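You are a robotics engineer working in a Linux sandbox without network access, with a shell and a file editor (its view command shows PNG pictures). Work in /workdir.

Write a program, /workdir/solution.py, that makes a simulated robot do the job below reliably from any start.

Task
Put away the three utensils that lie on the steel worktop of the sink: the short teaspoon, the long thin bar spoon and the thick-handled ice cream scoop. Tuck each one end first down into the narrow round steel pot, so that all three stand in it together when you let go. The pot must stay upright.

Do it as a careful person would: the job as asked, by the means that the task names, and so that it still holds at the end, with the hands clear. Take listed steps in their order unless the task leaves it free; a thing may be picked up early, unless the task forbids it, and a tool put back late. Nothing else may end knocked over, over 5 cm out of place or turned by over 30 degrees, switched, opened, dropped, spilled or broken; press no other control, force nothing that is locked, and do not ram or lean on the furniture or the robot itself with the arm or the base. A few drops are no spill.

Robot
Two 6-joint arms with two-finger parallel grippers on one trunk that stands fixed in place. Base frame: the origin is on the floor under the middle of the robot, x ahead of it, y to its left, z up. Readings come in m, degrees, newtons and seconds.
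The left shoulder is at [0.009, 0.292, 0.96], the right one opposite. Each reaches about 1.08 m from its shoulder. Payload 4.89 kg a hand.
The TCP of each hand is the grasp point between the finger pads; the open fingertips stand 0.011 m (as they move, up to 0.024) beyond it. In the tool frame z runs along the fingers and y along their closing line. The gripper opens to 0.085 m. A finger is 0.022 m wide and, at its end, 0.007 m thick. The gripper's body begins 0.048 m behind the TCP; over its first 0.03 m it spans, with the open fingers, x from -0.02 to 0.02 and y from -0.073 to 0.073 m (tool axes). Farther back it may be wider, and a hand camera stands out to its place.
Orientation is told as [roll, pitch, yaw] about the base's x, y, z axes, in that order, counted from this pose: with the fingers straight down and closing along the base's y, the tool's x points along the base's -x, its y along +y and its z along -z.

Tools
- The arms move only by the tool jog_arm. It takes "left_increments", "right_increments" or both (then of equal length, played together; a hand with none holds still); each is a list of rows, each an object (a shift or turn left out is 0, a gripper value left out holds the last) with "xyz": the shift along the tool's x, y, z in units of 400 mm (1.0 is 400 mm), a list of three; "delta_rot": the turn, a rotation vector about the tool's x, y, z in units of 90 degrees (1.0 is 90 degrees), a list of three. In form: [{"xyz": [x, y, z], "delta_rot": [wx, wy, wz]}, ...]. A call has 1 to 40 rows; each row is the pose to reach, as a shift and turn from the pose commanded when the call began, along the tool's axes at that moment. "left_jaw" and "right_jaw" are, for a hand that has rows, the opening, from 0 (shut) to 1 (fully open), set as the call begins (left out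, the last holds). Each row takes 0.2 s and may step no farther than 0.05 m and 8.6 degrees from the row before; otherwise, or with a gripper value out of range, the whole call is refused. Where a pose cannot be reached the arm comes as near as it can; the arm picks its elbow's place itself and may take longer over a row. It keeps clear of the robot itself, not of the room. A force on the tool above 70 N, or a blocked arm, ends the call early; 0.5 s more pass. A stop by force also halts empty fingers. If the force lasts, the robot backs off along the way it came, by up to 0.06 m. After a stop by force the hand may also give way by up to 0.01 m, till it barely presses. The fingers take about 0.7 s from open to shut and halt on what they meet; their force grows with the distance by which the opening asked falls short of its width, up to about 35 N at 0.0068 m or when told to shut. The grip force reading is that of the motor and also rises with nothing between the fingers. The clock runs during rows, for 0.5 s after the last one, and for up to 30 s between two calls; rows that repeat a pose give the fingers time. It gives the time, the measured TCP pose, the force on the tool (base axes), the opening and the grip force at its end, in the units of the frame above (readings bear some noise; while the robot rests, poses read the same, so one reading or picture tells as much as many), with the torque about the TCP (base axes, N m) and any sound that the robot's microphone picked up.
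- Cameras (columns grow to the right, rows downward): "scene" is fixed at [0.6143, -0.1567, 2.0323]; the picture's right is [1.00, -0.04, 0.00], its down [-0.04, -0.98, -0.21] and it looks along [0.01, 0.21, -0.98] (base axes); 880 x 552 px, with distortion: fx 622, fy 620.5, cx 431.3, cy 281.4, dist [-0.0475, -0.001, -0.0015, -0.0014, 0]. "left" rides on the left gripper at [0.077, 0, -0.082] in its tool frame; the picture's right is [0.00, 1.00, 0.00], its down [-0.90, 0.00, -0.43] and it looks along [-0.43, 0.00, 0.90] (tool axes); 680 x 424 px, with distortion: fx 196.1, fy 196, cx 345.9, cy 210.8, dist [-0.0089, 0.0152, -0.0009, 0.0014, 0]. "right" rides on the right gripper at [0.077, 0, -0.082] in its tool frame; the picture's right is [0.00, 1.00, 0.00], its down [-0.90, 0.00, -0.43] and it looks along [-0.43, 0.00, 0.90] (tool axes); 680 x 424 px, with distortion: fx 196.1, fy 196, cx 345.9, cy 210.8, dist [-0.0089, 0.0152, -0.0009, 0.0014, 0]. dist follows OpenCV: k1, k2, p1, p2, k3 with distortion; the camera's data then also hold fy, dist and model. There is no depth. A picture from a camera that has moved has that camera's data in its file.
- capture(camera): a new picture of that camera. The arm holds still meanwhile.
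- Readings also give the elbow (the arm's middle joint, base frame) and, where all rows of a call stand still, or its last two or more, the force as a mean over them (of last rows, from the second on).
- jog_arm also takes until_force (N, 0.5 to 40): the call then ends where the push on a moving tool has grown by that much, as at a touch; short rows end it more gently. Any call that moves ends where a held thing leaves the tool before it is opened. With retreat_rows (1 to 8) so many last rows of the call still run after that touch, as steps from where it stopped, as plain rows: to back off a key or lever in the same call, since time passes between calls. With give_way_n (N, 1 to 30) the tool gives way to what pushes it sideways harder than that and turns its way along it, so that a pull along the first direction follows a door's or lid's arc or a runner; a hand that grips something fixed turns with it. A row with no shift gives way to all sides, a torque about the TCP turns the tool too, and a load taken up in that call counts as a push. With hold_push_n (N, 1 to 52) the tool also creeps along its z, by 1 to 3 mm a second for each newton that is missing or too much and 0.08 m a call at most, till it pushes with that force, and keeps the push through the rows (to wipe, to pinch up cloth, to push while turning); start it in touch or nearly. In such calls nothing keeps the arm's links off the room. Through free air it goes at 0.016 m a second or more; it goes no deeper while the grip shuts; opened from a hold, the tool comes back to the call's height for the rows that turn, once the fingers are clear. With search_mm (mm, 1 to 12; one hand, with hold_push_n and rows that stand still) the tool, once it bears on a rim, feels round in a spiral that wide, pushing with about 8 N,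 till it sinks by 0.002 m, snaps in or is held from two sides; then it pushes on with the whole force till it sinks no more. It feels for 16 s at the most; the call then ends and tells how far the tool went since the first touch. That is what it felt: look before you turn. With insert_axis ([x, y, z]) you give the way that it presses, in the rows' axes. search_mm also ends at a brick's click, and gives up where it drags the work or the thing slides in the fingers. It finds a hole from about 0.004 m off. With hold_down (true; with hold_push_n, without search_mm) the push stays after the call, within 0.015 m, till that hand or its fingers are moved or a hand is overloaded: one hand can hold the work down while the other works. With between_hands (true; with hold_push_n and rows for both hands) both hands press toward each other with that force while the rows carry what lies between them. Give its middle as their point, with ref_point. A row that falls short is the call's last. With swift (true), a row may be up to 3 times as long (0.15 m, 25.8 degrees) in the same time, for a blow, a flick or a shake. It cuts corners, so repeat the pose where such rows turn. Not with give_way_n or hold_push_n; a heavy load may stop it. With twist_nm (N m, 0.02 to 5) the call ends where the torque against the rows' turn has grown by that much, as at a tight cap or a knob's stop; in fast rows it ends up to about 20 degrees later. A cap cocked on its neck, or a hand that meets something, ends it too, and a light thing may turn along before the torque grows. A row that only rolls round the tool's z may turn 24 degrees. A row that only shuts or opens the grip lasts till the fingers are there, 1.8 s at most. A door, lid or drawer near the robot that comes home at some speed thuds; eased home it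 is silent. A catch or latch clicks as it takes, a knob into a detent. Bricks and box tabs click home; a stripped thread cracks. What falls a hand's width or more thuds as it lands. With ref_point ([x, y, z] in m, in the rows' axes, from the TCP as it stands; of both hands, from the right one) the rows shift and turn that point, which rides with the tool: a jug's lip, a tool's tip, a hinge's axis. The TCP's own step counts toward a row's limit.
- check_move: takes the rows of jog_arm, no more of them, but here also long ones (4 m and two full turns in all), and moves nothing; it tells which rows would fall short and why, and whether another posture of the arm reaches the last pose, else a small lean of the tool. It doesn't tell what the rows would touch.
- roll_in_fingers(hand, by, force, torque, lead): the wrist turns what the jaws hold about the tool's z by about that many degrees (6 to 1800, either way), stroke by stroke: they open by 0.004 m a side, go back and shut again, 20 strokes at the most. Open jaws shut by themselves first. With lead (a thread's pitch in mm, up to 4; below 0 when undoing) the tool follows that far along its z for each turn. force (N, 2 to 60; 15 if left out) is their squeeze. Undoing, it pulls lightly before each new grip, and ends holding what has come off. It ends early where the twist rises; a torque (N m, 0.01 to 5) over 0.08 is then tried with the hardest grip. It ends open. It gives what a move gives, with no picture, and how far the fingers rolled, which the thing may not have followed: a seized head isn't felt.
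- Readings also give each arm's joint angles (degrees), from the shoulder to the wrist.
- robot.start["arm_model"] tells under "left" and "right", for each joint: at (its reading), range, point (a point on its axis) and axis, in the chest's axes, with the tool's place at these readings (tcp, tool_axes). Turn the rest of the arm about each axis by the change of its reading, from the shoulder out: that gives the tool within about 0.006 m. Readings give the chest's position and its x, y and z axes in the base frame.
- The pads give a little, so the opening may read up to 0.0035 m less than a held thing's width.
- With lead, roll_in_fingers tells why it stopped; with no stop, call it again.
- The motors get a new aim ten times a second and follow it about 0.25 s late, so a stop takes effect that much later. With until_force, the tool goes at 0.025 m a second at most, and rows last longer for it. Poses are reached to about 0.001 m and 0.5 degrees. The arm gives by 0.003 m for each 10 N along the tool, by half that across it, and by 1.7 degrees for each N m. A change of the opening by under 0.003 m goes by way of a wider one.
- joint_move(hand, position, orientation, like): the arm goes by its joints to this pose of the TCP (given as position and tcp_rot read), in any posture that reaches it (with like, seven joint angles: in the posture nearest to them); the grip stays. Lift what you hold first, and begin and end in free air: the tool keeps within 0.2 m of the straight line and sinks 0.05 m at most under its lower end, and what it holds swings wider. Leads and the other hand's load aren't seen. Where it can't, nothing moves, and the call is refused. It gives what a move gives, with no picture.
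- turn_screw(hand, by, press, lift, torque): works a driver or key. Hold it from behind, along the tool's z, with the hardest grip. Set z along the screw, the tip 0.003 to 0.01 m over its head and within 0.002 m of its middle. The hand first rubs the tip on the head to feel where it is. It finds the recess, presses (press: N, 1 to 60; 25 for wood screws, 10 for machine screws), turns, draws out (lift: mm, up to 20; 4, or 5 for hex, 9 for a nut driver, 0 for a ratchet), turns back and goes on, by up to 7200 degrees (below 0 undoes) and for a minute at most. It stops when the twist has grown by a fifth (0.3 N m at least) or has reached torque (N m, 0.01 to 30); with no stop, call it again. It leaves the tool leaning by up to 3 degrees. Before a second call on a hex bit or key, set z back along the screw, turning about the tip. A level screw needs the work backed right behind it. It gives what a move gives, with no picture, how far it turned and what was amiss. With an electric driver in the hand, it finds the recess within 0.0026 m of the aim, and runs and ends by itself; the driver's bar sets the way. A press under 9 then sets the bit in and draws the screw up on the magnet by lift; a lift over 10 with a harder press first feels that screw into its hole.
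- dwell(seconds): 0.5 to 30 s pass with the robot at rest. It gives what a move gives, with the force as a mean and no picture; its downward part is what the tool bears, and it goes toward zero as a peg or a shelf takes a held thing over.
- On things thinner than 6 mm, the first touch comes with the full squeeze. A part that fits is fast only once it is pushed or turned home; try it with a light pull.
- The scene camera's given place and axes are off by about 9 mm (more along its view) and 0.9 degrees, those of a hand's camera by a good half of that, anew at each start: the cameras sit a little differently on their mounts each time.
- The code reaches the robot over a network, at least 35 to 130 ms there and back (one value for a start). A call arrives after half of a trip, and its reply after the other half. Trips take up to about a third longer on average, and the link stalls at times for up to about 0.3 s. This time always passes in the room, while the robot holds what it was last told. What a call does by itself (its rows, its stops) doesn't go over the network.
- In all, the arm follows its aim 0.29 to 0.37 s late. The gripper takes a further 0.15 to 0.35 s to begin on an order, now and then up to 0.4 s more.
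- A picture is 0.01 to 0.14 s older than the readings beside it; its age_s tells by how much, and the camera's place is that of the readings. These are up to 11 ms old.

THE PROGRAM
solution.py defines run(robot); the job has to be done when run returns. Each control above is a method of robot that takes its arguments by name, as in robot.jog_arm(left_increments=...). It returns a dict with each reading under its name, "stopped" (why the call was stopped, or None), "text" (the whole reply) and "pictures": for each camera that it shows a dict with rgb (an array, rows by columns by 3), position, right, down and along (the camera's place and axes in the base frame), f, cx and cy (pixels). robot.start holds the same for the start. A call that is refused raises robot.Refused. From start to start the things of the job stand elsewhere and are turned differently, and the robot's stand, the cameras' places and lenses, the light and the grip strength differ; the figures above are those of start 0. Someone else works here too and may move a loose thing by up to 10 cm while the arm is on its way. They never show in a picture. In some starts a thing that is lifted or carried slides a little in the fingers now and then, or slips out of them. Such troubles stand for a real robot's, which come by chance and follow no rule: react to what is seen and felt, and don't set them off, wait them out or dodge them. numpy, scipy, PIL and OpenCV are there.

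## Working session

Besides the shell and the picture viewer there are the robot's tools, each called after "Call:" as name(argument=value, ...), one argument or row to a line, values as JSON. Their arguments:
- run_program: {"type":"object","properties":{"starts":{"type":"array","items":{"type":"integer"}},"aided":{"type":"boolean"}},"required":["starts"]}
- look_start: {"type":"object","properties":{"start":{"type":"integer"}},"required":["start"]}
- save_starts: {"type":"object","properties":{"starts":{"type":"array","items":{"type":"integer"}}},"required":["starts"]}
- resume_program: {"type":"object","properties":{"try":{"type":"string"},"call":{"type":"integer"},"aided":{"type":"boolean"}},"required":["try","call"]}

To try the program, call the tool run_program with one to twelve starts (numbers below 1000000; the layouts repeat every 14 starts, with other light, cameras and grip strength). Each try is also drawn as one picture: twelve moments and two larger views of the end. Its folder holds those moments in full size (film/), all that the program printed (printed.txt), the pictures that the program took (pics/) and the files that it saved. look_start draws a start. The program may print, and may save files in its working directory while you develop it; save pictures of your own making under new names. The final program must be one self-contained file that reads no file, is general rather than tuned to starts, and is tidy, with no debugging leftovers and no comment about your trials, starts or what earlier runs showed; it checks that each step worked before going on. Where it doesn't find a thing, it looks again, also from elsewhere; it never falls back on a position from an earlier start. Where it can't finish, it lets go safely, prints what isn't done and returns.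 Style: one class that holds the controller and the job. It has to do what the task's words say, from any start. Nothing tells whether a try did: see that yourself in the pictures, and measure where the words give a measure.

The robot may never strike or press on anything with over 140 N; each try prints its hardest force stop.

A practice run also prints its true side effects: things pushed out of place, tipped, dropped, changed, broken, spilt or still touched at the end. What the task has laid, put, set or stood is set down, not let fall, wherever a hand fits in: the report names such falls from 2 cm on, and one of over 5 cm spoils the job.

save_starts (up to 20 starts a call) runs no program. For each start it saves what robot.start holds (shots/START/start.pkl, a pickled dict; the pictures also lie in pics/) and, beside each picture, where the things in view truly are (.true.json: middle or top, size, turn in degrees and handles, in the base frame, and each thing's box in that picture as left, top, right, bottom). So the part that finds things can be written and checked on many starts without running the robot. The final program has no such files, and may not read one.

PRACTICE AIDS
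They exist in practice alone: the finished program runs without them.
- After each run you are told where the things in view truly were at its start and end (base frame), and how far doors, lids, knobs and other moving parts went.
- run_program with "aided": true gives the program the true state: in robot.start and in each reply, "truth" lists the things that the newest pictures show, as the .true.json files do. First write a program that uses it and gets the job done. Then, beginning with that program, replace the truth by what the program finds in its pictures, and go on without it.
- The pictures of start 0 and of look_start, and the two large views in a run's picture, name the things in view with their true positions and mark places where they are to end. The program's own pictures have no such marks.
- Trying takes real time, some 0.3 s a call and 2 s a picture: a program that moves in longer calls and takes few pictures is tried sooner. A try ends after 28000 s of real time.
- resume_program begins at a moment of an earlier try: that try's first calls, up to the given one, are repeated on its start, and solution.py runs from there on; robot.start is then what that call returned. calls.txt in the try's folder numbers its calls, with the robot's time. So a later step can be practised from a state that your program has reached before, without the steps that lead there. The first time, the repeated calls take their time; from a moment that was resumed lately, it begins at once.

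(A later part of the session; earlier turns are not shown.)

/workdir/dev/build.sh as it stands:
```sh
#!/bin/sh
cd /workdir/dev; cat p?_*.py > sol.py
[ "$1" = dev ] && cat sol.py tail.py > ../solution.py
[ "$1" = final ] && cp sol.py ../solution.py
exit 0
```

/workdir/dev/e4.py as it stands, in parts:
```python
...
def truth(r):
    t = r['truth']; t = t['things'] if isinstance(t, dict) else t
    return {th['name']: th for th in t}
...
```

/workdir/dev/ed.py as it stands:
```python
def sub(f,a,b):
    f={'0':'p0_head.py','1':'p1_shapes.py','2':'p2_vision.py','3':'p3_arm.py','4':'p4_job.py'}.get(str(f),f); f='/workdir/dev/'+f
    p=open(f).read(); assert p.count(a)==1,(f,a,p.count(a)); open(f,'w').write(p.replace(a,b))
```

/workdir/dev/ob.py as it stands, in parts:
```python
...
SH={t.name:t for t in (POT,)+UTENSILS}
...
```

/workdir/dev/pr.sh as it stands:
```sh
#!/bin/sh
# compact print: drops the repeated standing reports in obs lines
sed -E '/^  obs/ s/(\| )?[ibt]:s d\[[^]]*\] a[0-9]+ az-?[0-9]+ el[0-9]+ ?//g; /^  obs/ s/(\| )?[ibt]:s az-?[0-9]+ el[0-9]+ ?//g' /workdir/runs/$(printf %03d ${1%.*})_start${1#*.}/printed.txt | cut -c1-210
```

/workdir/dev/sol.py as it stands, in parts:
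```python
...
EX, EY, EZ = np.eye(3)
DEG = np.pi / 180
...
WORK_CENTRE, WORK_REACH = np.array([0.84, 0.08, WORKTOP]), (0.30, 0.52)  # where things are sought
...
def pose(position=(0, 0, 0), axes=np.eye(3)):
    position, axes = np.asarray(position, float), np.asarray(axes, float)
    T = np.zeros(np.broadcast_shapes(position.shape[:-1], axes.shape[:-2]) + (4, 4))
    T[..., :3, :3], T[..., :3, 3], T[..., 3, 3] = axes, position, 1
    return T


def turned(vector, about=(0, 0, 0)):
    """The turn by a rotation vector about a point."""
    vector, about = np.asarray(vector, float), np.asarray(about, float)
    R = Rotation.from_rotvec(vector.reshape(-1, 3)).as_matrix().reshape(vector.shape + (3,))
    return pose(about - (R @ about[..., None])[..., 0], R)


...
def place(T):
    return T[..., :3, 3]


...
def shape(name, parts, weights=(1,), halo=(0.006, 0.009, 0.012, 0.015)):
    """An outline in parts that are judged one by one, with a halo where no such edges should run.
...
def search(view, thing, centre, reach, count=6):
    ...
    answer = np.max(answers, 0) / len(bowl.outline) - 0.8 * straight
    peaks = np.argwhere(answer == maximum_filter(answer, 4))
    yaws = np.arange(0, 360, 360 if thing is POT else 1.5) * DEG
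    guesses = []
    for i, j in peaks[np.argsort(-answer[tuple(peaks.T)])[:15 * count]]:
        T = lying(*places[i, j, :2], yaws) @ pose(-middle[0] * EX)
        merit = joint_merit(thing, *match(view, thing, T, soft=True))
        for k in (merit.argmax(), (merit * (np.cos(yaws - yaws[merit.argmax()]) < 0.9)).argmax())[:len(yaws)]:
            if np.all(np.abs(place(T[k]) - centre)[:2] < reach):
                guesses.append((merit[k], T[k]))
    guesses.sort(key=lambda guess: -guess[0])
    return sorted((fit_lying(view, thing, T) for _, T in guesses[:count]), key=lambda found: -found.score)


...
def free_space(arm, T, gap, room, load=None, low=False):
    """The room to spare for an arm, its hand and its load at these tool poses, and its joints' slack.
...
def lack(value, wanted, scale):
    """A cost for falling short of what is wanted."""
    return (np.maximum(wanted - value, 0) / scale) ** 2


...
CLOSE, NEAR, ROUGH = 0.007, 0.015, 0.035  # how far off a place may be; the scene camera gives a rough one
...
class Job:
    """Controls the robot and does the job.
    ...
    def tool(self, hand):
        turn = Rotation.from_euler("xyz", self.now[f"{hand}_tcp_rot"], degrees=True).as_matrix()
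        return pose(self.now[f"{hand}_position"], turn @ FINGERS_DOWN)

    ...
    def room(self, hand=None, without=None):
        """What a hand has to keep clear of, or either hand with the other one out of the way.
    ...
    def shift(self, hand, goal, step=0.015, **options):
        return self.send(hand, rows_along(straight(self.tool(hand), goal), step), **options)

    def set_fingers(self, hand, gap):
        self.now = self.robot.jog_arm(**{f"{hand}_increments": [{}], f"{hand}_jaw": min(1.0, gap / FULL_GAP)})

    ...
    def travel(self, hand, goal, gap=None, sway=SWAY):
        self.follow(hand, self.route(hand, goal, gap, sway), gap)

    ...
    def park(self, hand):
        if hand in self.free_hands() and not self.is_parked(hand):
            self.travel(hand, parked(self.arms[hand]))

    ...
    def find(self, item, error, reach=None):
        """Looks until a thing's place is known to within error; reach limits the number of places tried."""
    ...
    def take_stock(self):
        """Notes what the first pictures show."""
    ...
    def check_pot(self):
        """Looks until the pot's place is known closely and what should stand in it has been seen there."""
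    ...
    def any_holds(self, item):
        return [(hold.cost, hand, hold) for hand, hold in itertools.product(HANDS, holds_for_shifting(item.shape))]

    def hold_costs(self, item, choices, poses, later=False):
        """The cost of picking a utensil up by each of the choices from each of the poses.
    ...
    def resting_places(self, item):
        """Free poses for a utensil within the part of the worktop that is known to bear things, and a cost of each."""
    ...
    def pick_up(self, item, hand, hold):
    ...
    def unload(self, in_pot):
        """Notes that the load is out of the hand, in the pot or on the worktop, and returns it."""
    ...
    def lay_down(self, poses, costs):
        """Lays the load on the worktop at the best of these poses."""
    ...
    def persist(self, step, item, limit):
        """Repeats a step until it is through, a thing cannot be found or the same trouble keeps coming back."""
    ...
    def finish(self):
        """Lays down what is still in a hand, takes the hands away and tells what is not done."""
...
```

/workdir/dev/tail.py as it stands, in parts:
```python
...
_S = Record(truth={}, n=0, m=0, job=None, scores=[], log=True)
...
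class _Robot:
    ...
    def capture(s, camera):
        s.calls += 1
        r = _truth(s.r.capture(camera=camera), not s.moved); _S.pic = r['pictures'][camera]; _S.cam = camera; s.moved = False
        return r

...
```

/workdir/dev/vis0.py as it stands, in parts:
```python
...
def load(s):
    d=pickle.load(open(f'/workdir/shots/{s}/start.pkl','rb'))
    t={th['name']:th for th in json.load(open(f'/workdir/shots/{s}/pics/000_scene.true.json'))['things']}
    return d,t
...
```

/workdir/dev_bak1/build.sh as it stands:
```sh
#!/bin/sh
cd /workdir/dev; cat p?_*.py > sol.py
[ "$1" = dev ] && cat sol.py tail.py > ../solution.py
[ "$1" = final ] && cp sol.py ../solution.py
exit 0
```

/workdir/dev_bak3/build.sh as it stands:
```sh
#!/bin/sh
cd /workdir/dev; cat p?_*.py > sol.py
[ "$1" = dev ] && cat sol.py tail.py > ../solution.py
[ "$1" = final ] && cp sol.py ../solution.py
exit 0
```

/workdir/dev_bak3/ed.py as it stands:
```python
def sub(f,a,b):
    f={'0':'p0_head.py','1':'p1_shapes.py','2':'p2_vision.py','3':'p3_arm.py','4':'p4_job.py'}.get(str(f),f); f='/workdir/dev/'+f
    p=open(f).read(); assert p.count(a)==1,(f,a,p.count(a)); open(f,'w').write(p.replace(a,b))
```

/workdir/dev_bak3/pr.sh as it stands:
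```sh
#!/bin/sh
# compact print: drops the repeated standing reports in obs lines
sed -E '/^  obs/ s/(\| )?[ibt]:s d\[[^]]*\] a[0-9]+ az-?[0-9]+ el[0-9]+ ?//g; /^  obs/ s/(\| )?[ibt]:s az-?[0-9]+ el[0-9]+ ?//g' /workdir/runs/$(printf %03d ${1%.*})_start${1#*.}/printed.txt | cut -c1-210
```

```bash
cd /workdir/dev; for r in 19.20 19.21 19.22 19.23; do echo "== $r"; sh pr.sh $r | grep -v "^  obs\|fit0\|plan cost\|width"; done
```

```text
== 19.20
ready p:l d[-1,-12,0] e35 | i:l d[5,-12,0] a1 e35 | b:l d[-2,-14,-1] a2 e35 | t:l d[0,-16,0] a1 e35 ['p0.94/0.56', 'i0.77/0.44', 'b0.94/0.41', 't1.00/0.47']
CHECKED p:l d[1,-1,0] e3 | i:l d[10,2,0] a6 e4 truth pot [0.873, 0.16, 0.96]
PICK ice cream scoop left (0.028, 4, False) cost 0.0 t=18.7
the ice cream scoop lies otherwise than planned for
PICK ice cream scoop left (0.028, 4, True) cost 0.0 t=48.5
    [30] t=130.8 left rows 12 pos [0.8816, 0.1646, 1.0373] F [0.1, -0.1, 0.7] gap 0.018 :: stopped in row 8 (left hand):  
UNLOAD in pot [30] foot [-17.  -3.  17.]
CHECKED p:l d[0,-2,0] e4 | i:s d[0,-3,-2] a3 az22 el57 | b:l d[1,-5,-1] a2 e4 truth pot [0.873, 0.16, 0.96]
PICK bar spoon left (0.055, 0, True) cost 0.0 t=147.2
    [60] t=223.3 left rows 11 pos [0.8856, 0.1643, 1.1148] F [-0.2, 0.9, 1.2] gap 0.0039 :: stopped in row 8 (left hand):  
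UNLOAD in pot [60] foot [  3. -26.   9.]
CHECKED p:l d[-2,-1,0] e6 | i:s d[-2,-1,1] a0 az21 el60 | b:s d[0,-1,4] a0 az18 el61 | t:l d[2,0,0] a1 e3 truth pot [0.873, 0.159, 0.96]
PICK teaspoon left (0.008, 20, True) cost 0.3 t=239.7
UNLOAD in pot [89] foot [-4. 26. 45.]
CHECKED i:s d[-1,0,-3] a3 az23 el58 | b:s d[-3,-1,2] a1 az17 el62 | t:s d[-3,-1,-1] a4 az38 el64 truth pot [0.873, 0.159, 0.96]
END t 384.9 cpu 158 {'pot': 'lying', 'ice cream scoop': 'standing', 'bar spoon': 'standing', 'teaspoon': 'standing'}
== 19.21
ready p:l d[-8,9,0] e35 | i:l d[-5,15,0] a3 e35 | b:l d[-7,14,-1] a1 e35 | t:l d[-7,12,0] a1 e35 ['p0.74/0.72', 'i0.71/0.71', 'b0.76/0.54', 't0.66/0.52']
CHECKED p:l d[-1,2,0] e3 | t:l d[0,1,0] a0 e5 truth pot [0.95, 0.299, 0.96]
PICK ice cream scoop left (0.028, 4, False) cost 0.0 t=23.8
    [15] t=53.1 left rows 29 pos [0.7656, 0.0814, 1.038] F [-0.9, -0.3, 0.2] gap 0.0 :: stopped in row 9 (left hand): the held thing left the tool; the commanded pose is now the measured one 
UNLOAD [15] foot [-182. -332.  121.]
the ice cream scoop slipped out
CHECKED p:l d[-2,2,0] e3 truth pot [0.95, 0.299, 0.96]
PICK ice cream scoop left (0.028, 4, True) cost 0.0 t=68.1
the ice cream scoop lies otherwise than planned for
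PICK ice cream scoop left (0.028, 12, False) cost 0.1 t=86.8
    [51] t=145.2 left rows 10 pos [0.9611, 0.3035, 1.0387] F [-0.6, 0.2, 1.0] gap 0.0181 :: stopped in row 8 (left hand):  
UNLOAD in pot [51] foot [-14. -11.  16.]
CHECKED p:l d[-2,-1,0] e5 | i:s d[-1,-2,2] a2 az21 el59 | b:l d[1,0,-1] a1 e6 | t:l d[1,-4,0] a1 e5 truth pot [0.95, 0.299, 0.96]
PICK bar spoon left (0.055, 0, False) cost 0.0 t=167.2
    [85] t=247.9 left rows 34 pos [0.9724, 0.3491, 1.1105] F [0.2, -0.9, 0.1] gap 0.0039 :: stopped in row 34 (left hand): 
UNLOAD in pot [85] foot [-23.  13.  15.]
CHECKED p:l d[0,3,0] e5 | i:s d[1,3,-1] a1 az25 el60 | b:s d[1,2,0] a1 az28 el62 | t:l d[1,1,0] a1 e6 truth pot [0.95, 0.299, 0.96]
PICK teaspoon left (0.008, 20, False) cost 0.3 t=268.4
UNLOAD in pot [116] foot [ 20. -20.  43.]
CHECKED p:l d[-2,1,0] e4 | i:s d[-1,0,-2] a1 az24 el59 | b:s d[1,0,-2] a2 az28 el61 | t:s d[-4,6,1] a11 az38 el61 truth pot [0.95, 0.299, 0.96]
END t 402.9 cpu 142 {'pot': 'lying', 'ice cream scoop': 'standing', 'bar spoon': 'standing', 'teaspoon': 'standing'}
== 19.22
ready p:l d[-5,0,0] e35 | i:l d[1,7,0] a1 e35 | b:l d[-1,1,-1] a1 e35 | t:l d[-6,0,-1] a4 e35 ['p1.05/0.61', 'i0.75/0.61', 'b0.94/0.43', 't0.81/0.81']
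CHECKED p:l d[1,-1,0] e3 | i:l d[1,-2,0] a1 e10 | t:l d[1,-4,-1] a4 e6 truth pot [0.764, 0.268, 0.96]
PICK teaspoon left (0.008, 8, False) cost 0.1 t=17.6
LAY DOWN
UNLOAD [15] foot [  73. -100.    1.]
PICK ice cream scoop right (0.028, 12, False) cost 1.9 t=63.9
    [39] t=137.4 right rows 11 pos [0.7744, 0.2727, 1.0422] F [0.6, 0.3, 1.1] gap 0.0189 :: stopped in row 9 (right hand): 
UNLOAD in pot [39] foot [-17.  -7.  17.]
CHECKED p:l d[-2,-1,0] e4 | i:s d[-2,-1,0] a0 az30 el59 | b:l d[0,-1,-1] a1 e5 | t:l d[0,1,0] a0 e5 truth pot [0.764, 0.268, 0.96]
PICK bar spoon right (0.02, 0, False) cost 0.0 t=155.8
    [67] t=226.8 right rows 10 pos [0.7986, 0.2407, 1.0767] F [1.1, -0.2, 0.5] gap 0.0039 :: stopped in row 8 (right hand): 
UNLOAD in pot [67] foot [  1. -26.   8.]
CHECKED p:l d[0,1,0] e5 | i:s d[1,1,0] a1 az30 el59 | b:s d[1,2,0] a1 az24 el61 | t:l d[-4,5,0] a3 e3 truth pot [0.764, 0.268, 0.96]
PICK teaspoon left (0.008, 20, False) cost 0.3 t=245.2
UNLOAD in pot [96] foot [-3. 27. 43.]
CHECKED i:s d[0,2,2] a1 az26 el60 | b:s d[-1,1,0] a0 az22 el62 | t:s d[0,1,-2] a4 az33 el64 truth pot [0.764, 0.269, 0.96]
END t 396.5 cpu 148 {'pot': 'lying', 'ice cream scoop': 'standing', 'bar spoon': 'standing', 'teaspoon': 'standing'}
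== 19.23
ready p:l d[8,-8,0] e35 | i:l d[13,-4,0] a0 e35 | b:l d[11,-8,-1] a1 e35 | t:l d[12,-10,0] a2 e35 ['p0.76/0.74', 'i0.68/0.67', 'b0.87/0.41', 't0.83/0.53']
CHECKED p:l d[1,-1,0] e3 | i:l d[0,-1,0] a0 e5 truth pot [0.816, 0.158, 0.96]
PICK ice cream scoop left (0.028, 12, False) cost 0.1 t=17.4
    [24] t=90.4 left rows 10 pos [0.8272, 0.1557, 1.0382] F [-0.2, 0.5, -0.2] gap 0.0184 :: stopped in row 8 (left hand):  
UNLOAD in pot [24] foot [-14.  11.  17.]
CHECKED p:l d[0,0,0] e5 | i:s d[0,0,-1] a0 az-28 el60 | b:l d[4,7,-1] a1 e3 | t:l d[5,-1,0] a4 e4 truth pot [0.816, 0.158, 0.96]
PICK bar spoon right (0.055, 0, False) cost 0.0 t=108.4
the bar spoon lies otherwise than planned for
PICK bar spoon right (0.02, 0, False) cost 0.0 t=134.4
    [58] t=199.6 right rows 10 pos [0.8109, 0.1096, 1.0788] F [0.5, -0.5, 1.2] gap 0.0042 :: stopped in row 7 (right hand): 
UNLOAD in pot [58] foot [-23. -13.  10.]
CHECKED i:s d[-2,1,-1] a3 az-25 el60 | b:s d[-4,0,3] a1 az-35 el62 truth pot [0.816, 0.158, 0.96]
PICK teaspoon left (0.008, 20, False) cost 0.3 t=230.0
UNLOAD in pot [87] foot [19. 19. 46.]
CHECKED p:l d[-2,-2,0] e5 | i:s d[-1,-1,-4] a3 az-27 el57 | b:s d[1,-4,7] a1 az-35 el61 | t:s d[-4,-3,0] a6 az-16 el62 truth pot [0.816, 0.158, 0.96]
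END t 343.3 cpu 147 {'pot': 'lying', 'ice cream scoop': 'standing', 'bar spoon': 'standing', 'teaspoon': 'standing'}
```

```bash
cd /workdir/dev; cat > t33.py <<'E'
from ob import *
for run in sorted(glob.glob('/workdir/runs/0[01]*')):
    txt=open(run+'/printed.txt').read() if glob.glob(run+'/printed.txt') else ''
    if 'slipped' not in txt: continue
    print(run[14:],[l for l in txt.splitlines() if 'slipped' in l])
    last={}
    for f in sorted(glob.glob(run+'/obs*.pkl')):
        for k,t in pickle.load(open(f,'rb'))['truth'].items():
            if k in SH and k!='pot' and t['centre'][2]<0.94:
                v=(t['tilt'],t['foot_top_z'],t['centre'][2],t['handles'][0][2])
                if last.get(k)!=v: print('    ',f[-7:-4],k,v); last[k]=v
E
python t33.py
```

```text
006_start0 ['the teaspoon slipped out']
     000 ice cream scoop (0, [0.91, 0.936], 0.923, 0.923)
     000 teaspoon (0, [0.91, 0.924], 0.917, 0.917)
     000 bar spoon (0, [0.91, 0.917], 0.914, 0.913)
     004 ice cream scoop (1, [0.909, 0.936], 0.923, 0.923)
     028 teaspoon (175, [0.907, 0.933], 0.92, 0.922)
     028 bar spoon (6, [0.909, 0.919], 0.914, 0.913)
006_start8 ['the teaspoon slipped out']
     000 ice cream scoop (0, [0.91, 0.936], 0.923, 0.923)
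     000 teaspoon (13, [0.906, 0.931], 0.918, 0.919)
     000 bar spoon (0, [0.91, 0.917], 0.914, 0.913)
     009 ice cream scoop (1, [0.91, 0.936], 0.923, 0.923)
     022 teaspoon (176, [0.907, 0.929], 0.918, 0.919)
     037 teaspoon (13, [-0.003, 0.018], 0.007, 0.007)
007_start0 ['  !! the teaspoon slipped out', '  !! the teaspoon slipped out']
007_start8 ['  !! the teaspoon slipped out']
013_start10 ['the bar spoon slipped out', 'the teaspoon slipped out', 'the teaspoon slipped out']
     000 ice cream scoop (0, [0.91, 0.936], 0.923, 0.923)
     000 teaspoon (0, [0.91, 0.924], 0.917, 0.917)
     000 bar spoon (0, [0.91, 0.917], 0.914, 0.913)
     002 ice cream scoop (1, [0.91, 0.936], 0.923, 0.923)
     009 ice cream scoop (1, [0.909, 0.936], 0.923, 0.923)
     029 teaspoon (13, [0.907, 0.928], 0.917, 0.917)
013_start11 ['the ice cream scoop slipped out', 'the bar spoon slipped out']
     000 ice cream scoop (0, [0.91, 0.936], 0.923, 0.923)
     000 teaspoon (0, [0.91, 0.924], 0.917, 0.917)
     000 bar spoon (0, [0.91, 0.917], 0.914, 0.913)
     004 ice cream scoop (1, [0.909, 0.936], 0.923, 0.923)
     028 teaspoon (13, [0.907, 0.928], 0.917, 0.917)
013_start8 ['the bar spoon slipped out']
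     000 ice cream scoop (0, [0.91, 0.936], 0.923, 0.923)
     000 teaspoon (13, [0.906, 0.931], 0.918, 0.919)
     000 bar spoon (0, [0.91, 0.917], 0.914, 0.913)
     022 teaspoon (13, [0.907, 0.928], 0.917, 0.917)
015_start0 ['the teaspoon slipped out', 'the teaspoon slipped out']
     000 ice cream scoop (0, [0.91, 0.936], 0.923, 0.923)
     000 teaspoon (0, [0.91, 0.924], 0.917, 0.917)
     000 bar spoon (0, [0.91, 0.917], 0.914, 0.913)
     004 teaspoon (176, [0.907, 0.929], 0.918, 0.919)
015_start12 ['the teaspoon slipped out']
     000 ice cream scoop (0, [0.91, 0.936], 0.923, 0.923)
     000 teaspoon (0, [0.91, 0.924], 0.917, 0.917)
     000 bar spoon (0, [0.91, 0.917], 0.914, 0.913)
018_start10 ['the ice cream scoop slipped out', 'the ice cream scoop slipped out']
     000 ice cream scoop (0, [0.91, 0.936], 0.923, 0.923)
     000 teaspoon (0, [0.91, 0.924], 0.917, 0.917)
     000 bar spoon (0, [0.91, 0.917], 0.914, 0.913)
     008 ice cream scoop (1, [0.91, 0.936], 0.923, 0.923)
019_start21 ['the ice cream scoop slipped out']
     000 ice cream scoop (0, [0.91, 0.936], 0.923, 0.923)
     000 teaspoon (0, [0.91, 0.924], 0.917, 0.917)
     000 bar spoon (11, [0.908, 0.92], 0.914, 0.913)
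```

```bash
cd /workdir/dev; cat > mess.py <<'E'


# ---- practice harness: first turns the teaspoon face down
def run(robot):
    t0 = time.process_time()
    job = Job(_Robot(robot)); tea = job.utensils[2]
    job.take_stock(); job.check_pot()
    for attempt in range(8):
        try:
            job.find(tea, NEAR)
            choices = job.any_holds(tea); costs = job.hold_costs(tea, choices, tea.pose[None])[:, 0]
            job.pick_up(tea, *choices[costs.argmin()][1:]); hand = tea.hand
            poses, c = job.resting_places(tea)
            c = c + lack(place(poses)[:, 0], 0.8, 0.02)
            tools = np.concatenate([pose(0.12 * EZ) @ poses @ turned(s * 100 * DEG * EX) @ np.linalg.inv(tea.taken) for s in (-1, 1)])
            free, slack = free_space(job.arms[hand], tools, 0.05, job.room(hand))
            c = np.r_[c, c] + 1000 * ((free < 0.015) | (slack < 0.1))
            print('MESS cost', c.min())
            job.travel(hand, tools[c.argmin()])
            job.unload(False); job.set_fingers(hand, 0.05); job.shift(hand, job.tool(hand) @ pose(-0.06 * EZ))
            tea.state, tea.error = 'missing', np.inf
            job.park(hand); job.robot.capture(camera='scene')
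            print('MESS', job.robot.calls, _S.truth.get('teaspoon'))
            if _S.truth.get('teaspoon', {}).get('tilt', 0) > 150: break
        except (RuntimeError, LookupError) as e: print('mess', e)
    tea.tried_holds = []
    try:
        for item in job.utensils[1:]: job.persist(job.keep_accessible, item, 6)
        for item in 2 * job.utensils: job.persist(job.put_away, item, 24)
        job.finish()
    except Exception: print(traceback.format_exc())
    print('END t', job.now['time'], 'cpu', round(time.process_time() - t0), {v.shape.name: v.state for v in job.items})
E
sed -i 's|^exit 0|[ "$1" = mess ] \&\& cat sol.py tail.py mess.py > ../solution.py\nexit 0|' build.sh; ./build.sh mess; tail -3 ../solution.py
```

```text
        job.finish()
    except Exception: print(traceback.format_exc())
    print('END t', job.now['time'], 'cpu', round(time.process_time() - t0), {v.shape.name: v.state for v in job.items})
```

Call:
run_program(
  starts=[2,5,9],
  aided=true,
)

```text
start 2: the program ran to its end; ended at 585 s after 139 calls; force stops 0; side effects: none; picture: runs/020_start2/film.png
truly, at the start (base frame, m): ice cream scoop middle [0.819, -0.25, 0.923], turned -110.0 degrees; steel spoon pot middle [0.841, 0.101, 0.96], turned 139.0 degrees; teaspoon middle [0.771, 0.261, 0.917], turned 67.0 degrees; bar spoon middle [0.68, -0.004, 0.914], turned -67.0 degrees
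truly, at the end (base frame, m): ice cream scoop middle [0.861, 0.104, 0.998], turned 19.0 degrees; steel spoon pot middle [0.841, 0.101, 0.96], turned 139.0 degrees; teaspoon middle [0.805, 0.232, 0.917], turned 56.0 degrees; bar spoon middle [0.872, 0.134, 1.042], turned 25.0 degrees
truly, parts that move: spray bottle trigger turns from 0 (shut) to 20 (open) degrees: -0 at the start, -0 to -0 on the way, -0 at the end; top sink unit drawer slides from 0 (shut) to 475 (open) mm: 0 at the start, 0 to 0 on the way, 0 at the end; second sink unit drawer slides from 0 (shut) to 475 (open) mm: 0 at the start, 0 to 0 on the way, 0 at the end
 obs021 [93] t=294.2 right p:l d[-2,2,0] e5  p0.77
  obs022 [95] t=297.6 right p:l d[-2,-1,0] e5  p0.84
    fit005 standing ice 0.58 [0.56, 0.48] d[-3,-2,2] a1 
    fit006 standing bar 0.47 [0.41, 0.5] d[-2,-2,1] a2 
CHECKED p:l d[-2,-1,0] e5 | i:s d[-3,-2,2] a1 az17 el59 | b:s d[-2,-2,1] a2 az24 el63 truth pot [0.841, 0.101, 0.96]
PICK teaspoon left (0.008, 20, False) cost 0.3 t=297.6
  obs023 [98] t=335.1 left i:s d[-3,-2,2] a1 az17 el59 | b:s d[-2,-2,1] a2 az24 el63 | t:l d[-899,-261,0] a35 e22  t0.05/0.52
the teaspoon lies otherwise than planned for
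  obs024 [100] t=338.7 left i:s d[-3,-2,2] a1 az17 el59 | b:s d[-2,-2,1] a2 az24 el63 | t:l d[-867,-202,0] a145 e22  t0.03/0.55
the left hand did not get there: it fell short
the left hand did not get there: it fell short
  obs025 [104] t=344.3 left i:s d[-3,-2,2] a1 az17 el59 | b:s d[-2,-2,1] a2 az24 el63 | t:l d[-876,-195,0] a130 e3  t0.12/0.46
PICK teaspoon right (0.008, 20, False) cost 0.3 t=344.3
the right hand did not get there: it fell short
PICK teaspoon left (0.008, 20, False) cost 0.3 t=360.8
the left hand did not get there: it fell short
PICK teaspoon right (0.008, 20, False) cost 0.3 t=376.4
the right hand did not get there: it fell short
PICK teaspoon left (0.008, 20, True) cost 0.3 t=392.6
the left hand did not get there: it fell short
PICK teaspoon left (0.008, 20, False) cost 0.3 t=412.8
the left hand did not get there: it fell short
PICK teaspoon right (0.008, 20, False) cost 0.3 t=421.5
the right hand did not get there: it fell short
PICK teaspoon left (0.008, 20, True) cost 0.3 t=440.2
the left hand did not get there: it fell short
PICK teaspoon left (0.008, 20, False) cost 0.3 t=459.4
the left hand did not get there: it fell short
PICK teaspoon right (0.008, 20, False) cost 0.3 t=467.9
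the right hand did not get there: it fell short
PICK teaspoon left (0.008, 20, True) cost 0.3 t=486.8
the left hand did not get there: it fell short
PICK teaspoon right (0.008, 20, True) cost 0.3 t=506.2
the right hand did not get there: it fell short
PICK teaspoon left (0.008, 20, False) cost 0.3 t=526.0
the left hand did not get there: it fell short
PICK teaspoon right (0.008, 20, False) cost 0.3 t=541.7
the right hand did not get there: it fell short
PICK teaspoon left (0.008, 20, True) cost 0.3 t=557.1
the left hand did not get there: it fell short
Not done: the teaspoon is not in the pot.
END t 585.3 cpu 216 {'pot': 'lying', 'ice cream scoop': 'standing', 'bar spoon': 'standing', 'teaspoon': 'lying'}

start 5: the program ran to its end; ended at 428 s after 137 calls; force stops 0; side effects: none; picture: runs/020_start5/film.png
truly, at the start (base frame, m): ice cream scoop middle [0.731, -0.155, 0.923], turned -91.0 degrees; steel spoon pot middle [0.792, 0.165, 0.96], turned 55.0 degrees; teaspoon middle [0.669, 0.309, 0.917], turned -23.0 degrees; bar spoon middle [0.657, 0.039, 0.914], turned 86.0 degrees
truly, at the end (base frame, m): ice cream scoop middle [0.812, 0.164, 0.999], turned -8.0 degrees; steel spoon pot middle [0.792, 0.165, 0.96], turned 55.0 degrees; teaspoon middle [0.797, 0.183, 0.98], turned -10.0 degrees; bar spoon middle [0.829, 0.139, 1.043], turned -11.0 degrees
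truly, parts that move: spray bottle trigger turns from 0 (shut) to 20 (open) degrees: -0 at the start, -0 to -0 on the way, -0 at the end; top sink unit drawer slides from 0 (shut) to 475 (open) mm: 0 at the start, 0 to 0 on the way, 0 at the end; second sink unit drawer slides from 0 (shut) to 475 (open) mm: 0 at the start, 0 to 0 on the way, 0 at the end
ws 10 pos [0.8157, 0.1162, 1.1114] F [0.8, 0.0, -0.3] gap 0.0041 :: stopped in row 8 (right hand): 
UNLOAD in pot [84] foot [-15. -24.   8.]
  obs018 [89] t=258.0 left p:l d[0,-1,0] e5 | t:l d[-3,1,0] a2 e3  t0.71 p0.81
  obs019 [91] t=261.1 left p:l d[1,-1,0] e5 | t:l d[-3,1,0] a2 e3  t0.62 p0.66
    fit005 standing ice 0.65 [0.67, 0.5] d[-3,-2,-1] a5 
    fit006 standing bar 0.63 [0.63, 0.57] d[3,-1,2] a1 
CHECKED p:l d[1,-1,0] e5 | i:s d[-3,-2,-1] a5 az-16 el63 | b:s d[3,-1,2] a1 az-12 el62 | t:l d[-3,1,0] a2 e3 truth pot [0.792, 0.165, 0.96]
PICK teaspoon left (-0.025, 8, False) cost 0.1 t=261.1
  obs020 [93] t=290.0 left i:s d[-3,-2,-1] a5 az-16 el63 | b:s d[3,-1,2] a1 az-12 el62 | t:l d[3,-1,0] a2 e3  t0.65
  obs021 [95] t=292.0 left i:s d[-3,-2,-1] a5 az-16 el63 | b:s d[3,-1,2] a1 az-12 el62 | t:l d[0,0,0] a2 e2  t0.70
  width 0.0079
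LAY DOWN
UNLOAD [104] foot [164.  55.   2.]
PICK teaspoon left (0.008, 20, False) cost 0.3 t=321.8
  obs022 [108] t=329.8 left i:s d[-3,-2,-1] a5 az-16 el63 | b:s d[3,-1,2] a1 az-12 el62 | t:l d[-1,1,0] a1 e2  t0.89
  obs023 [110] t=331.8 left i:s d[-3,-2,-1] a5 az-16 el63 | b:s d[3,-1,2] a1 az-12 el62 | t:l d[-1,1,0] a1 e2  t0.94
  width 0.0059
  plan cost 3.7 lean 3 dir -156 tool az -12 el 21 v [13, 23, 10, 22, 2, 19] foot z 0.044
  obs024 [119] t=359.1 right p:l d[0,-1,0] e4 | i:s d[-4,-2,-1] a5 az-16 el63 | b:s d[3,-1,2] a1 az-12 el62  p0.72
    fit007 held tea 0.34 [0.43, 0.19] d[2,0,7] a2 [-5, 0, 0, 1, 0, -11] taken d[0,0,2] a2
  plan cost 4.2 lean 4 dir -170 tool az -14 el 19 v [17, 22, 13, 21, 3, 19] foot z 0.048
  obs025 [122] t=361.7 right p:l d[0,-1,0] e4 | i:s d[-4,-2,-1] a5 az-16 el63 | b:s d[3,-1,2] a1 az-12 el62 | t:h d[1,0,7] a3  p0.67
    fit008 held tea 0.42 [0.45, 0.24] d[2,-1,7] a3 [-5, 0, 1, 1, 0, -1] taken d[0,0,2] a2
UNLOAD in pot [127] foot [17. 22. 47.]
  obs026 [132] t=383.2 right p:l d[0,-1,0] e4  p0.63
  obs027 [134] t=386.0 right p:l d[0,-1,0] e5  p0.57/0.57
    fit009 standing ice 0.60 [0.58, 0.53] d[-6,-1,1] a6 
    fit010 standing bar 0.64 [0.59, 0.65] d[0,-1,1] a1 
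    fit011 standing tea 0.48 [0.39, 0.44] d[0,-2,-2] a7 
  obs028 [136] t=421.3 right i:s d[-6,-1,1] a6 az-7 el65 | b:s d[0,-1,1] a1 az-12 el62 | t:s d[0,-2,-2] a7 az-3 el64  t0.03/0.38
CHECKED i:s d[-6,-1,1] a6 az-7 el65 | b:s d[0,-1,1] a1 az-12 el62 | t:s d[0,-2,-2] a7 az-3 el64 truth pot [0.792, 0.165, 0.96]
END t 428.2 cpu 148 {'pot': 'lying', 'ice cream scoop': 'standing', 'bar spoon': 'standing', 'teaspoon': 'standing'}

start 9: the program ran to its end; ended at 786 s after 216 calls; force stops 0; side effects: none; picture: runs/020_start9/film.png
truly, at the start (base frame, m): ice cream scoop middle [0.848, -0.02, 0.923], turned 111.0 degrees; steel spoon pot middle [0.816, 0.158, 0.96], turned -79.0 degrees; teaspoon middle [0.687, 0.334, 0.917], turned -14.0 degrees; bar spoon middle [0.71, -0.05, 0.914], turned -95.0 degrees
truly, at the end (base frame, m): ice cream scoop middle [0.834, 0.148, 0.999], turned -16.0 degrees; steel spoon pot middle [0.816, 0.158, 0.96], turned -79.0 degrees; teaspoon middle [0.857, 0.29, 0.917], turned 9.0 degrees; bar spoon middle [0.861, 0.165, 1.042], turned -12.0 degrees
truly, parts that move: top sink unit drawer slides from 0 (shut) to 475 (open) mm: 0 at the start, 0 to 0 on the way, 0 at the end; second sink unit drawer slides from 0 (shut) to 475 (open) mm: 0 at the start, 0 to 0 on the way, 0 at the end; spray bottle trigger turns from 0 (shut) to 20 (open) degrees: -0 at the start, -0 to -0 on the way, -0 at the end
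ow 3 (left hand):  
UNLOAD in pot [170] foot [-7. 26. 14.]
  obs056 [176] t=500.1 right p:l d[-2,1,0] e5  p0.87
  obs057 [178] t=502.9 right p:l d[-1,1,0] e5  p0.80
    fit005 standing ice 0.50 [0.3, 0.56] d[0,1,-1] a1 
    fit006 standing bar 0.59 [0.58, 0.56] d[2,0,2] a1 
CHECKED p:l d[-1,1,0] e5 | i:s d[0,1,-1] a1 az-17 el59 | b:s d[2,0,2] a1 az-12 el63 truth pot [0.816, 0.158, 0.96]
PICK teaspoon left (0.008, 20, False) cost 0.3 t=502.9
the left hand did not get there: it fell short
PICK teaspoon right (0.008, 20, False) cost 0.3 t=540.5
the right hand did not get there: it fell short
PICK teaspoon right (0.008, 20, True) cost 0.3 t=559.1
the right hand did not get there: it fell short
PICK teaspoon left (0.008, 20, False) cost 0.3 t=566.4
row 1 steps farther than a row can; nothing moved
PICK teaspoon right (0.008, 20, False) cost 0.3 t=584.4
the right hand did not get there: it fell short
PICK teaspoon right (0.008, 20, True) cost 0.3 t=603.0
the right hand did not get there: it fell short
PICK teaspoon left (0.008, 20, True) cost 0.3 t=610.0
the left hand did not get there: it fell short
PICK teaspoon left (0.008, 20, False) cost 0.3 t=626.9
the left hand did not get there: it fell short
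PICK teaspoon right (0.008, 20, False) cost 0.3 t=634.6
row 1 steps farther than a row can; nothing moved
PICK teaspoon right (0.008, 20, True) cost 0.3 t=651.8
the right hand did not get there: it fell short
PICK teaspoon left (0.008, 20, True) cost 0.3 t=659.6
the left hand did not get there: it fell short
PICK teaspoon left (0.008, 20, False) cost 0.3 t=676.0
the left hand did not get there: it fell short
PICK teaspoon right (0.008, 20, False) cost 0.3 t=684.6
the right hand did not get there: it fell short
PICK teaspoon right (0.008, 20, True) cost 0.3 t=703.3
the right hand did not get there: it fell short
PICK teaspoon left (0.008, 20, True) cost 0.3 t=712.4
the left hand did not get there: it fell short
PICK teaspoon left (0.008, 20, False) cost 0.3 t=730.1
the left hand did not get there: it fell short
PICK teaspoon right (0.008, 20, False) cost 0.3 t=738.5
the right hand did not get there: it fell short
PICK teaspoon right (0.008, 20, True) cost 0.3 t=756.1
the right hand did not get there: it fell short
PICK teaspoon left (0.008, 20, True) cost 0.3 t=764.3
the left hand did not get there: it fell short
Not done: the teaspoon is not in the pot.
END t 785.9 cpu 276 {'pot': 'lying', 'ice cream scoop': 'standing', 'bar spoon': 'standing', 'teaspoon': 'lying'}
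```

```bash
cd /workdir/dev; sh pr.sh 20.2 | grep -v "fit0\|plan cost\|width" | head -60
```

```text
ready p:l d[7,6,0] e35 | i:l d[10,10,0] a2 e35 | b:l d[11,8,-1] a1 e35 | t:l d[13,5,0] a1 e35 ['p0.76/0.31', 'i0.70/0.52', 'b0.79/0.79', 't0.76/0.63']
  obs000 [3] t=17.3 left p:l d[-1,2,0] e3 | t:l d[1,3,0] a1 e5  b0.33/0.38 t0.63/0.63 p0.88/0.88
CHECKED p:l d[-1,2,0] e3 | t:l d[1,3,0] a1 e5 truth pot [0.841, 0.101, 0.96]
PICK teaspoon left (0.008, 0, False) cost 0.0 t=17.3
  obs001 [5] t=23.9 left t:l d[2,1,0] a2 e3  t0.65
  obs002 [7] t=26.0 left t:l d[2,-5,0] a3 e22  t0.08/0.53
mess the teaspoon lies otherwise than planned for
  obs003 [9] t=28.8 left t:l d[1,2,0] a2 e2  t0.74/0.74
PICK teaspoon left (0.008, 0, True) cost 0.0 t=28.8
  obs004 [12] t=36.8 left t:l d[-1,-1,0] a3 e3  t0.91
  obs005 [14] t=39.0 left t:l d[-1,-1,0] a3 e2  t0.65
MESS cost 1000.4864262042217
    [20] t=55.9 left rows 35 pos [0.7739, 0.2695, 1.1095] F [0.3, -0.5, -0.9] gap 0.0059 :: stopped in row 32 (left hand): the arm was blocked (forearm on something outside); the commanded pose is now t 
mess the left hand did not get there: stopped in row 32 (left hand): the arm was blocked (forearm on something outside); the commanded pose is now the measured one
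mess the right hand did not get there: it fell short
  obs006 [23] t=62.5 right   t0.30/0.30
  obs007 [27] t=74.7 right p:l d[-1,2,0] e3 | b:l d[0,0,-1] a2 e2 | t:l d[-75,-325,-196] a116 e22  p0.61 i0.23/0.24 b0.21/0.58 t0.52/0.52
  obs008 [29] t=85.5 right b:l d[0,0,-1] a2 e2  b0.63 t0.37/0.41
  obs009 [31] t=89.2 right p:l d[-1,2,0] e3 | i:l d[1,1,0] a0 e3 | b:l d[0,0,-1] a2 e2 | t:l d[45,-534,-196] a153 e22  p0.74 i0.60/0.68 b0.78 t0.48/0.42
  obs010 [33] t=94.0 right i:l d[0,0,0] a1 e3 | b:l d[0,0,-1] a2 e2 | t:l d[47,-538,-196] a156 e2  p0.22 i0.73 b0.77 t0.48/0.48
PICK teaspoon left (0.008, 0, False) cost 0.0 t=94.0
mess no free way for the left hand
PICK teaspoon left (0.008, 0, False) cost 0.0 t=100.8
mess no free way for the left hand
PICK teaspoon left (0.008, 0, False) cost 0.0 t=100.8
mess no free way for the left hand
PICK teaspoon left (0.008, 0, False) cost 0.0 t=100.8
mess no free way for the left hand
PICK teaspoon left (0.008, 0, False) cost 0.0 t=100.8
mess no free way for the left hand
LAY DOWN
UNLOAD [37] foot [-914. -103. -887.]
PICK ice cream scoop right (0.028, 4, False) cost 0.0 t=134.9
  obs011 [42] t=155.8 right i:l d[0,-1,0] a0 e2  i0.72
  obs012 [44] t=157.9 right i:l d[0,-1,0] a0 e2  i0.72
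  obs013 [53] t=181.4 left p:l d[-1,2,0] e3 | b:l d[0,0,-1] a2 e2  p0.70 b0.50
  obs014 [56] t=184.4 left p:l d[-1,2,0] e3 | i:h d[-3,0,-2] a1 | b:l d[0,0,-1] a2 e2  p0.75 b0.64
    [61] t=198.7 right rows 11 pos [0.8582, 0.0977, 1.0355] F [0.0, 0.6, 0.2] gap 0.0184 :: stopped in row 9 (right hand): 
UNLOAD in pot [61] foot [-15. -12.  16.]
  obs015 [66] t=212.1 left p:l d[-2,2,0] e4 | b:l d[0,0,-1] a2 e2  b0.67 p0.72
  obs016 [68] t=214.7 left p:l d[-2,2,0] e4 | b:l d[0,0,-1] a2 e2  b0.55 p0.62
CHECKED p:l d[-2,2,0] e4 | i:s d[-3,3,2] a1 az17 el59 | b:l d[0,0,-1] a2 e2 truth pot [0.841, 0.101, 0.96]
PICK bar spoon left (0.055, 0, False) cost 0.0 t=214.7
  obs017 [71] t=238.7 left | b:l d[2,-4,-1] a1 e2  b0.63
  obs018 [73] t=240.8 left | b:l d[2,-5,-1] a1 e2  b0.63
  obs019 [81] t=263.3 right p:l d[-1,-1,0] e5  p0.71
  obs020 [84] t=267.5 right p:l d[-1,-1,0] e5 | b:h d[2,0,5] a0  p0.76
    [88] t=280.2 left rows 34 pos [0.8608, 0.1557, 1.1114] F [-0.1, 0.2, 1.4] gap 0.0042 :: stopped in row 34 (left hand): 
UNLOAD in pot [88] foot [-21.  15.  15.]
  obs021 [93] t=294.2 right p:l d[-2,2,0] e5  p0.77
  obs022 [95] t=297.6 right p:l d[-2,-1,0] e5  p0.84
CHECKED p:l d[-2,-1,0] e5 | i:s d[-3,-2,2] a1 az17 el59 | b:s d[-2,-2,1] a2 az24 el63 truth pot [0.841, 0.101, 0.96]
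PICK teaspoon left (0.008, 20, False) cost 0.3 t=297.6
  obs023 [98] t=335.1 left | t:l d[-899,-261,0] a35 e22  t0.05/0.52
the teaspoon lies otherwise than planned for
  obs024 [100] t=338.7 left | t:l d[-867,-202,0] a145 e22  t0.03/0.55
the left hand did not get there: it fell short
the left hand did not get there: it fell short
  obs025 [104] t=344.3 left | t:l d[-876,-195,0] a130 e3  t0.12/0.46
PICK teaspoon right (0.008, 20, False) cost 0.3 t=344.3
```

```bash
cd /workdir/dev; sh pr.sh 20.9 | grep -v "fit0\|plan cost\|width" | head -110;  sh pr.sh 20.5 | grep "MESS\|mess"
```

```text
ready p:l d[6,7,0] e35 | i:l d[14,10,0] a3 e35 | b:l d[12,7,-1] a1 e35 | t:l d[9,5,0] a2 e35 ['p0.83/0.32', 'i0.78/0.63', 'b1.03/0.44', 't0.71/0.71']
  obs000 [3] t=17.3 left p:l d[2,-1,0] e3 | i:l d[3,0,0] a1 e6 | b:l d[5,2,-1] a1 e6  i0.52/0.79 b0.40/0.54 p0.81/0.82
CHECKED p:l d[2,-1,0] e3 | i:l d[3,0,0] a1 e6 | b:l d[5,2,-1] a1 e6 truth pot [0.816, 0.158, 0.96]
  obs001 [5] t=24.8 left t:l d[3,-1,0] a3 e3  t0.59/0.57
PICK teaspoon left (0.008, 0, False) cost 0.0 t=24.8
  obs002 [7] t=28.0 left t:l d[2,-1,0] a2 e2  b0.35 t0.82
  obs003 [9] t=30.2 left t:l d[1,-1,0] a2 e2  t0.79
MESS cost 1000.7430363087087
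mess no free way for the left hand
  obs004 [16] t=46.3 right   t0.42/0.37
  obs005 [20] t=58.8 right i:l d[-4,-3,0] a3 e6 | b:l d[2,-2,-1] a2 e3  i0.49 b0.48 t0.28/0.26
  obs006 [22] t=65.9 right t:l d[29,-18,-40] a176 e22  t0.47/0.38
  obs007 [24] t=70.3 right p:l d[-1,2,0] e4 | t:l d[11,26,-40] a6 e22  p0.61 t0.23/0.56
  obs008 [26] t=73.6 right p:l d[-1,2,0] e4 | t:l d[-10,27,-40] a176 e22  p0.68 t0.47/0.34
  obs009 [28] t=79.5 right p:l d[-1,2,0] e4  p0.65 t0.31/0.39
  obs010 [30] t=86.3 right   t0.35/0.35
  obs011 [32] t=91.5 right i:l d[-3,-1,0] a1 e3 | b:l d[1,0,-1] a2 e3  i0.57 b0.64 t0.32/0.31
  obs012 [34] t=95.7 right b:l d[1,0,-1] a2 e3  b0.87 t0.32/0.30
  obs013 [36] t=100.4 right p:l d[-2,0,0] e4 | t:l d[-7,30,-40] a12 e22  p0.85 t0.54/0.52
  obs014 [38] t=105.0 right p:l d[-2,0,0] e4 | t:l d[-72,79,-40] a108 e22  p0.80 i0.32 t0.27/0.45
  obs015 [41] t=117.4 right   t0.21/0.43
  obs016 [43] t=123.6 right p:l d[-1,0,0] e4 | i:l d[0,1,0] a0 e3 | t:l d[168,-327,-40] a125 e22  p0.88 i0.78 t0.51/0.39
  obs017 [45] t=127.1 right i:l d[0,1,0] a0 e2  i0.60 t0.27/0.41
mess the teaspoon was not found
  obs018 [47] t=129.9 right p:l d[-1,0,0] e4 | i:l d[-1,2,0] a1 e3  p0.68 i0.69 t0.42/0.42
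  obs019 [51] t=142.1 right i:l d[-1,2,0] a1 e3 | b:l d[2,0,-1] a2 e3  i0.54 b0.40 t0.43/0.37
  obs020 [54] t=150.5 right t:l d[29,-17,-40] a176 e22  t0.46/0.45
  obs021 [56] t=154.9 right p:l d[0,1,0] e4 | t:l d[11,27,-40] a6 e22  p0.61 t0.22/0.55
  obs022 [58] t=158.3 right p:l d[0,1,0] e4  p0.71 t0.34/0.32
  obs023 [60] t=164.1 right i:l d[-1,0,0] a0 e3 | b:l d[-1,0,-1] a1 e4 | t:l d[168,-328,-40] a125 e22  i0.82 b0.53 t0.47/0.46
  obs024 [62] t=167.4 right p:l d[-1,-1,0] e5 | i:l d[-1,0,0] a0 e3 | b:l d[0,-1,-1] a1 e4  p0.71 i0.59 b0.71 t0.37/0.37
  obs025 [64] t=171.2 right i:l d[-1,0,0] a0 e3 | b:l d[-3,0,-1] a2 e3  i0.51 b0.41 t0.38/0.38
  obs026 [66] t=176.0 right b:l d[-3,0,-1] a2 e3 | t:l d[20,-467,-40] a86 e22  b0.80 t0.48/0.42
  obs027 [68] t=180.3 right   t0.34/0.41
  obs028 [70] t=184.6 right p:l d[-1,0,0] e5  p0.85 t0.44/0.44
  obs029 [73] t=195.6 right p:l d[0,1,0] e6 | i:l d[-1,0,0] a0 e3 | b:l d[-3,0,-1] a2 e3 | t:l d[20,-459,-40] a87 e5  p0.92 i0.64 b0.95 t0.57/0.30
PICK teaspoon right (0.008, 8, False) cost 0.1 t=195.6
  obs030 [76] t=206.7 right b:l d[0,-3,-1] a2 e2  b0.42 t0.32/0.40
mess the teaspoon is not where it was
  obs031 [78] t=209.5 right b:l d[0,-3,-1] a1 e3  b0.83 t0.40/0.36
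  obs032 [82] t=220.9 right i:l d[-1,0,0] a0 e3 | b:l d[0,-3,-1] a1 e3 | t:l d[-68,-494,-40] a83 e22  i0.45 b0.47 t0.46/0.45
  obs033 [84] t=224.6 right b:l d[0,-3,-1] a1 e3  b0.39 t0.33/0.43
  obs034 [86] t=230.4 right t:l d[29,-18,-40] a178 e22  t0.52/0.49
  obs035 [88] t=234.8 right p:l d[-1,1,0] e4 | t:l d[11,27,-40] a5 e22  p0.61 t0.23/0.54
  obs036 [90] t=238.2 right p:l d[-1,1,0] e4  p0.69 b0.32 t0.42/0.32
  obs037 [92] t=244.8 right   t0.34/0.27
  obs038 [94] t=250.1 right i:l d[1,0,0] a2 e3 | b:l d[1,0,-1] a2 e3  i0.50 b0.63 t0.33/0.27
  obs039 [96] t=254.5 right b:l d[1,0,-1] a2 e3  b0.83 t0.32/0.31
  obs040 [98] t=259.3 right p:l d[-1,0,0] e4 | t:l d[-7,27,-40] a9 e6  p0.85 t0.42/0.56
PICK teaspoon left (0.008, 0, True) cost 0.0 t=259.3
mess no free way for the left hand
PICK teaspoon left (-0.025, 0, False) cost 0.0 t=266.1
  obs041 [101] t=269.6 left t:l d[1,0,0] a1 e22  t0.11/0.75
mess the teaspoon lies otherwise than planned for
  obs042 [103] t=276.6 right t:l d[0,-1,0] a2 e3  t0.57/0.57
PICK teaspoon left (0.008, -8, False) cost 0.1 t=276.6
  obs043 [106] t=285.6 left b:l d[1,0,-1] a2 e3 | t:l d[1,0,0] a2 e3  b0.40 t0.80
  obs044 [108] t=287.9 left t:l d[0,0,0] a2 e2  t0.60/0.60
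MESS cost 1000.855448582935
mess no free way for the left hand
  obs045 [115] t=304.8 right t:l d[-735,-329,-40] a17 e22  t0.54/0.40
mess the right hand did not get there: it fell short
mess the right hand did not get there: it fell short
LAY DOWN
UNLOAD [121] foot [-740. -158. -897.]
PICK ice cream scoop left (0.028, 20, False) cost 0.3 t=327.0
  obs046 [125] t=346.1 left i:l d[3,3,0] a3 e2 | b:l d[1,5,-1] a1 e3  b0.67 i0.76
  obs047 [127] t=348.4 left i:l d[3,2,0] a3 e2 | b:l d[1,2,-1] a1 e4  b0.61 i0.72
  obs048 [135] t=373.9 right p:l d[-1,-1,0] e4  p0.72
  obs049 [138] t=377.3 right p:l d[-1,-1,0] e4 | i:h d[2,0,2] a2  p0.79
    [143] t=391.5 left rows 11 pos [0.827, 0.1521, 1.0412] F [0.1, 0.0, 0.3] gap 0.0187 :: stopped in row 7 (left hand):  
UNLOAD in pot [143] foot [-18.   3.  18.]
  obs050 [148] t=407.2 left p:l d[-2,-2,0] e4 | b:l d[1,2,-1] a1 e4  b0.44 p0.81
  obs051 [150] t=410.6 left p:l d[-3,0,0] e5 | b:l d[1,2,-1] a1 e4  b0.54 p0.67
CHECKED p:l d[-3,0,0] e5 | i:s d[-3,0,-2] a1 az-15 el58 | b:l d[1,2,-1] a1 e4 truth pot [0.816, 0.158, 0.96]
PICK bar spoon left (0.02, 0, False) cost 0.0 t=410.6
  obs052 [152] t=432.5 left | b:l d[0,-5,-1] a1 e2  b0.59/0.59
  obs053 [154] t=438.0 left | b:l d[0,-6,-1] a1 e2  b0.46/0.46
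  obs054 [162] t=464.8 right p:l d[0,0,0] e5  p0.83
  obs055 [165] t=469.1 right p:l d[1,-1,0] e5 | b:h d[1,0,4] a1  p0.79
    [170] t=483.4 left rows 10 pos [0.8406, 0.1923, 1.0829] F [0.3, 0.1, 0.4] gap 0.004 :: stopped in row 3 (left hand):  
UNLOAD in pot [170] foot [-7. 26. 14.]
  obs056 [176] t=500.1 right p:l d[-2,1,0] e5  p0.87
  obs057 [178] t=502.9 right p:l d[-1,1,0] e5  p0.80
CHECKED p:l d[-1,1,0] e5 | i:s d[0,1,-1] a1 az-17 el59 | b:s d[2,0,2] a1 az-12 el63 truth pot [0.816, 0.158, 0.96]
PICK teaspoon left (0.008, 20, False) cost 0.3 t=502.9
the left hand did not get there: it fell short
PICK teaspoon right (0.008, 20, False) cost 0.3 t=540.5
the right hand did not get there: it fell short
PICK teaspoon right (0.008, 20, True) cost 0.3 t=559.1
the right hand did not get there: it fell short
PICK teaspoon left (0.008, 20, False) cost 0.3 t=566.4
row 1 steps farther than a row can; nothing moved
PICK teaspoon right (0.008, 20, False) cost 0.3 t=584.4
the right hand did not get there: it fell short
PICK teaspoon right (0.008, 20, True) cost 0.3 t=603.0
the right hand did not get there: it fell short
PICK teaspoon left (0.008, 20, True) cost 0.3 t=610.0
the left hand did not get there: it fell short
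PICK teaspoon left (0.008, 20, False) cost 0.3 t=626.9
the left hand did not get there: it fell short
PICK teaspoon right (0.008, 20, False) cost 0.3 t=634.6
row 1 steps farther than a row can; nothing moved
PICK teaspoon right (0.008, 20, True) cost 0.3 t=651.8
the right hand did not get there: it fell short
PICK teaspoon left (0.008, 20, True) cost 0.3 t=659.6
the left hand did not get there: it fell short
PICK teaspoon left (0.008, 20, False) cost 0.3 t=676.0
the left hand did not get there: it fell short
PICK teaspoon right (0.008, 20, False) cost 0.3 t=684.6
mess the teaspoon lies otherwise than planned for
MESS cost 1000.7333989517001
mess no free way for the left hand
mess the right hand did not get there: it fell short
mess the right hand did not get there: it fell short
mess the right hand did not get there: it fell short
mess the right hand did not get there: it fell short
mess the right hand did not get there: it fell short
mess the right hand did not get there: it fell short
```

```bash
cd /workdir/dev; cat > _e.py <<'E'
from ed import sub
sub(2,'''            if np.all(np.abs(place(T[k]) - centre)[:2] < reach):
''','''            if np.all(np.abs(place(T[k]) - [centre, WORK_CENTRE])[:, :2] < [reach, WORK_REACH]):
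''')
sub('mess.py','''s * 100 * DEG''','''s * 70 * DEG''')
sub('mess.py','''            job.find(tea, NEAR)
''','''            if job.load: job.lay_down(*job.resting_places(tea))
            job.find(tea, NEAR)
''')
sub('mess.py','''            job.travel(hand, tools''','''            if c.min() > 999: continue
            job.travel(hand, tools''')
E
python _e.py; ./build.sh mess
```

```text
(no output)
```

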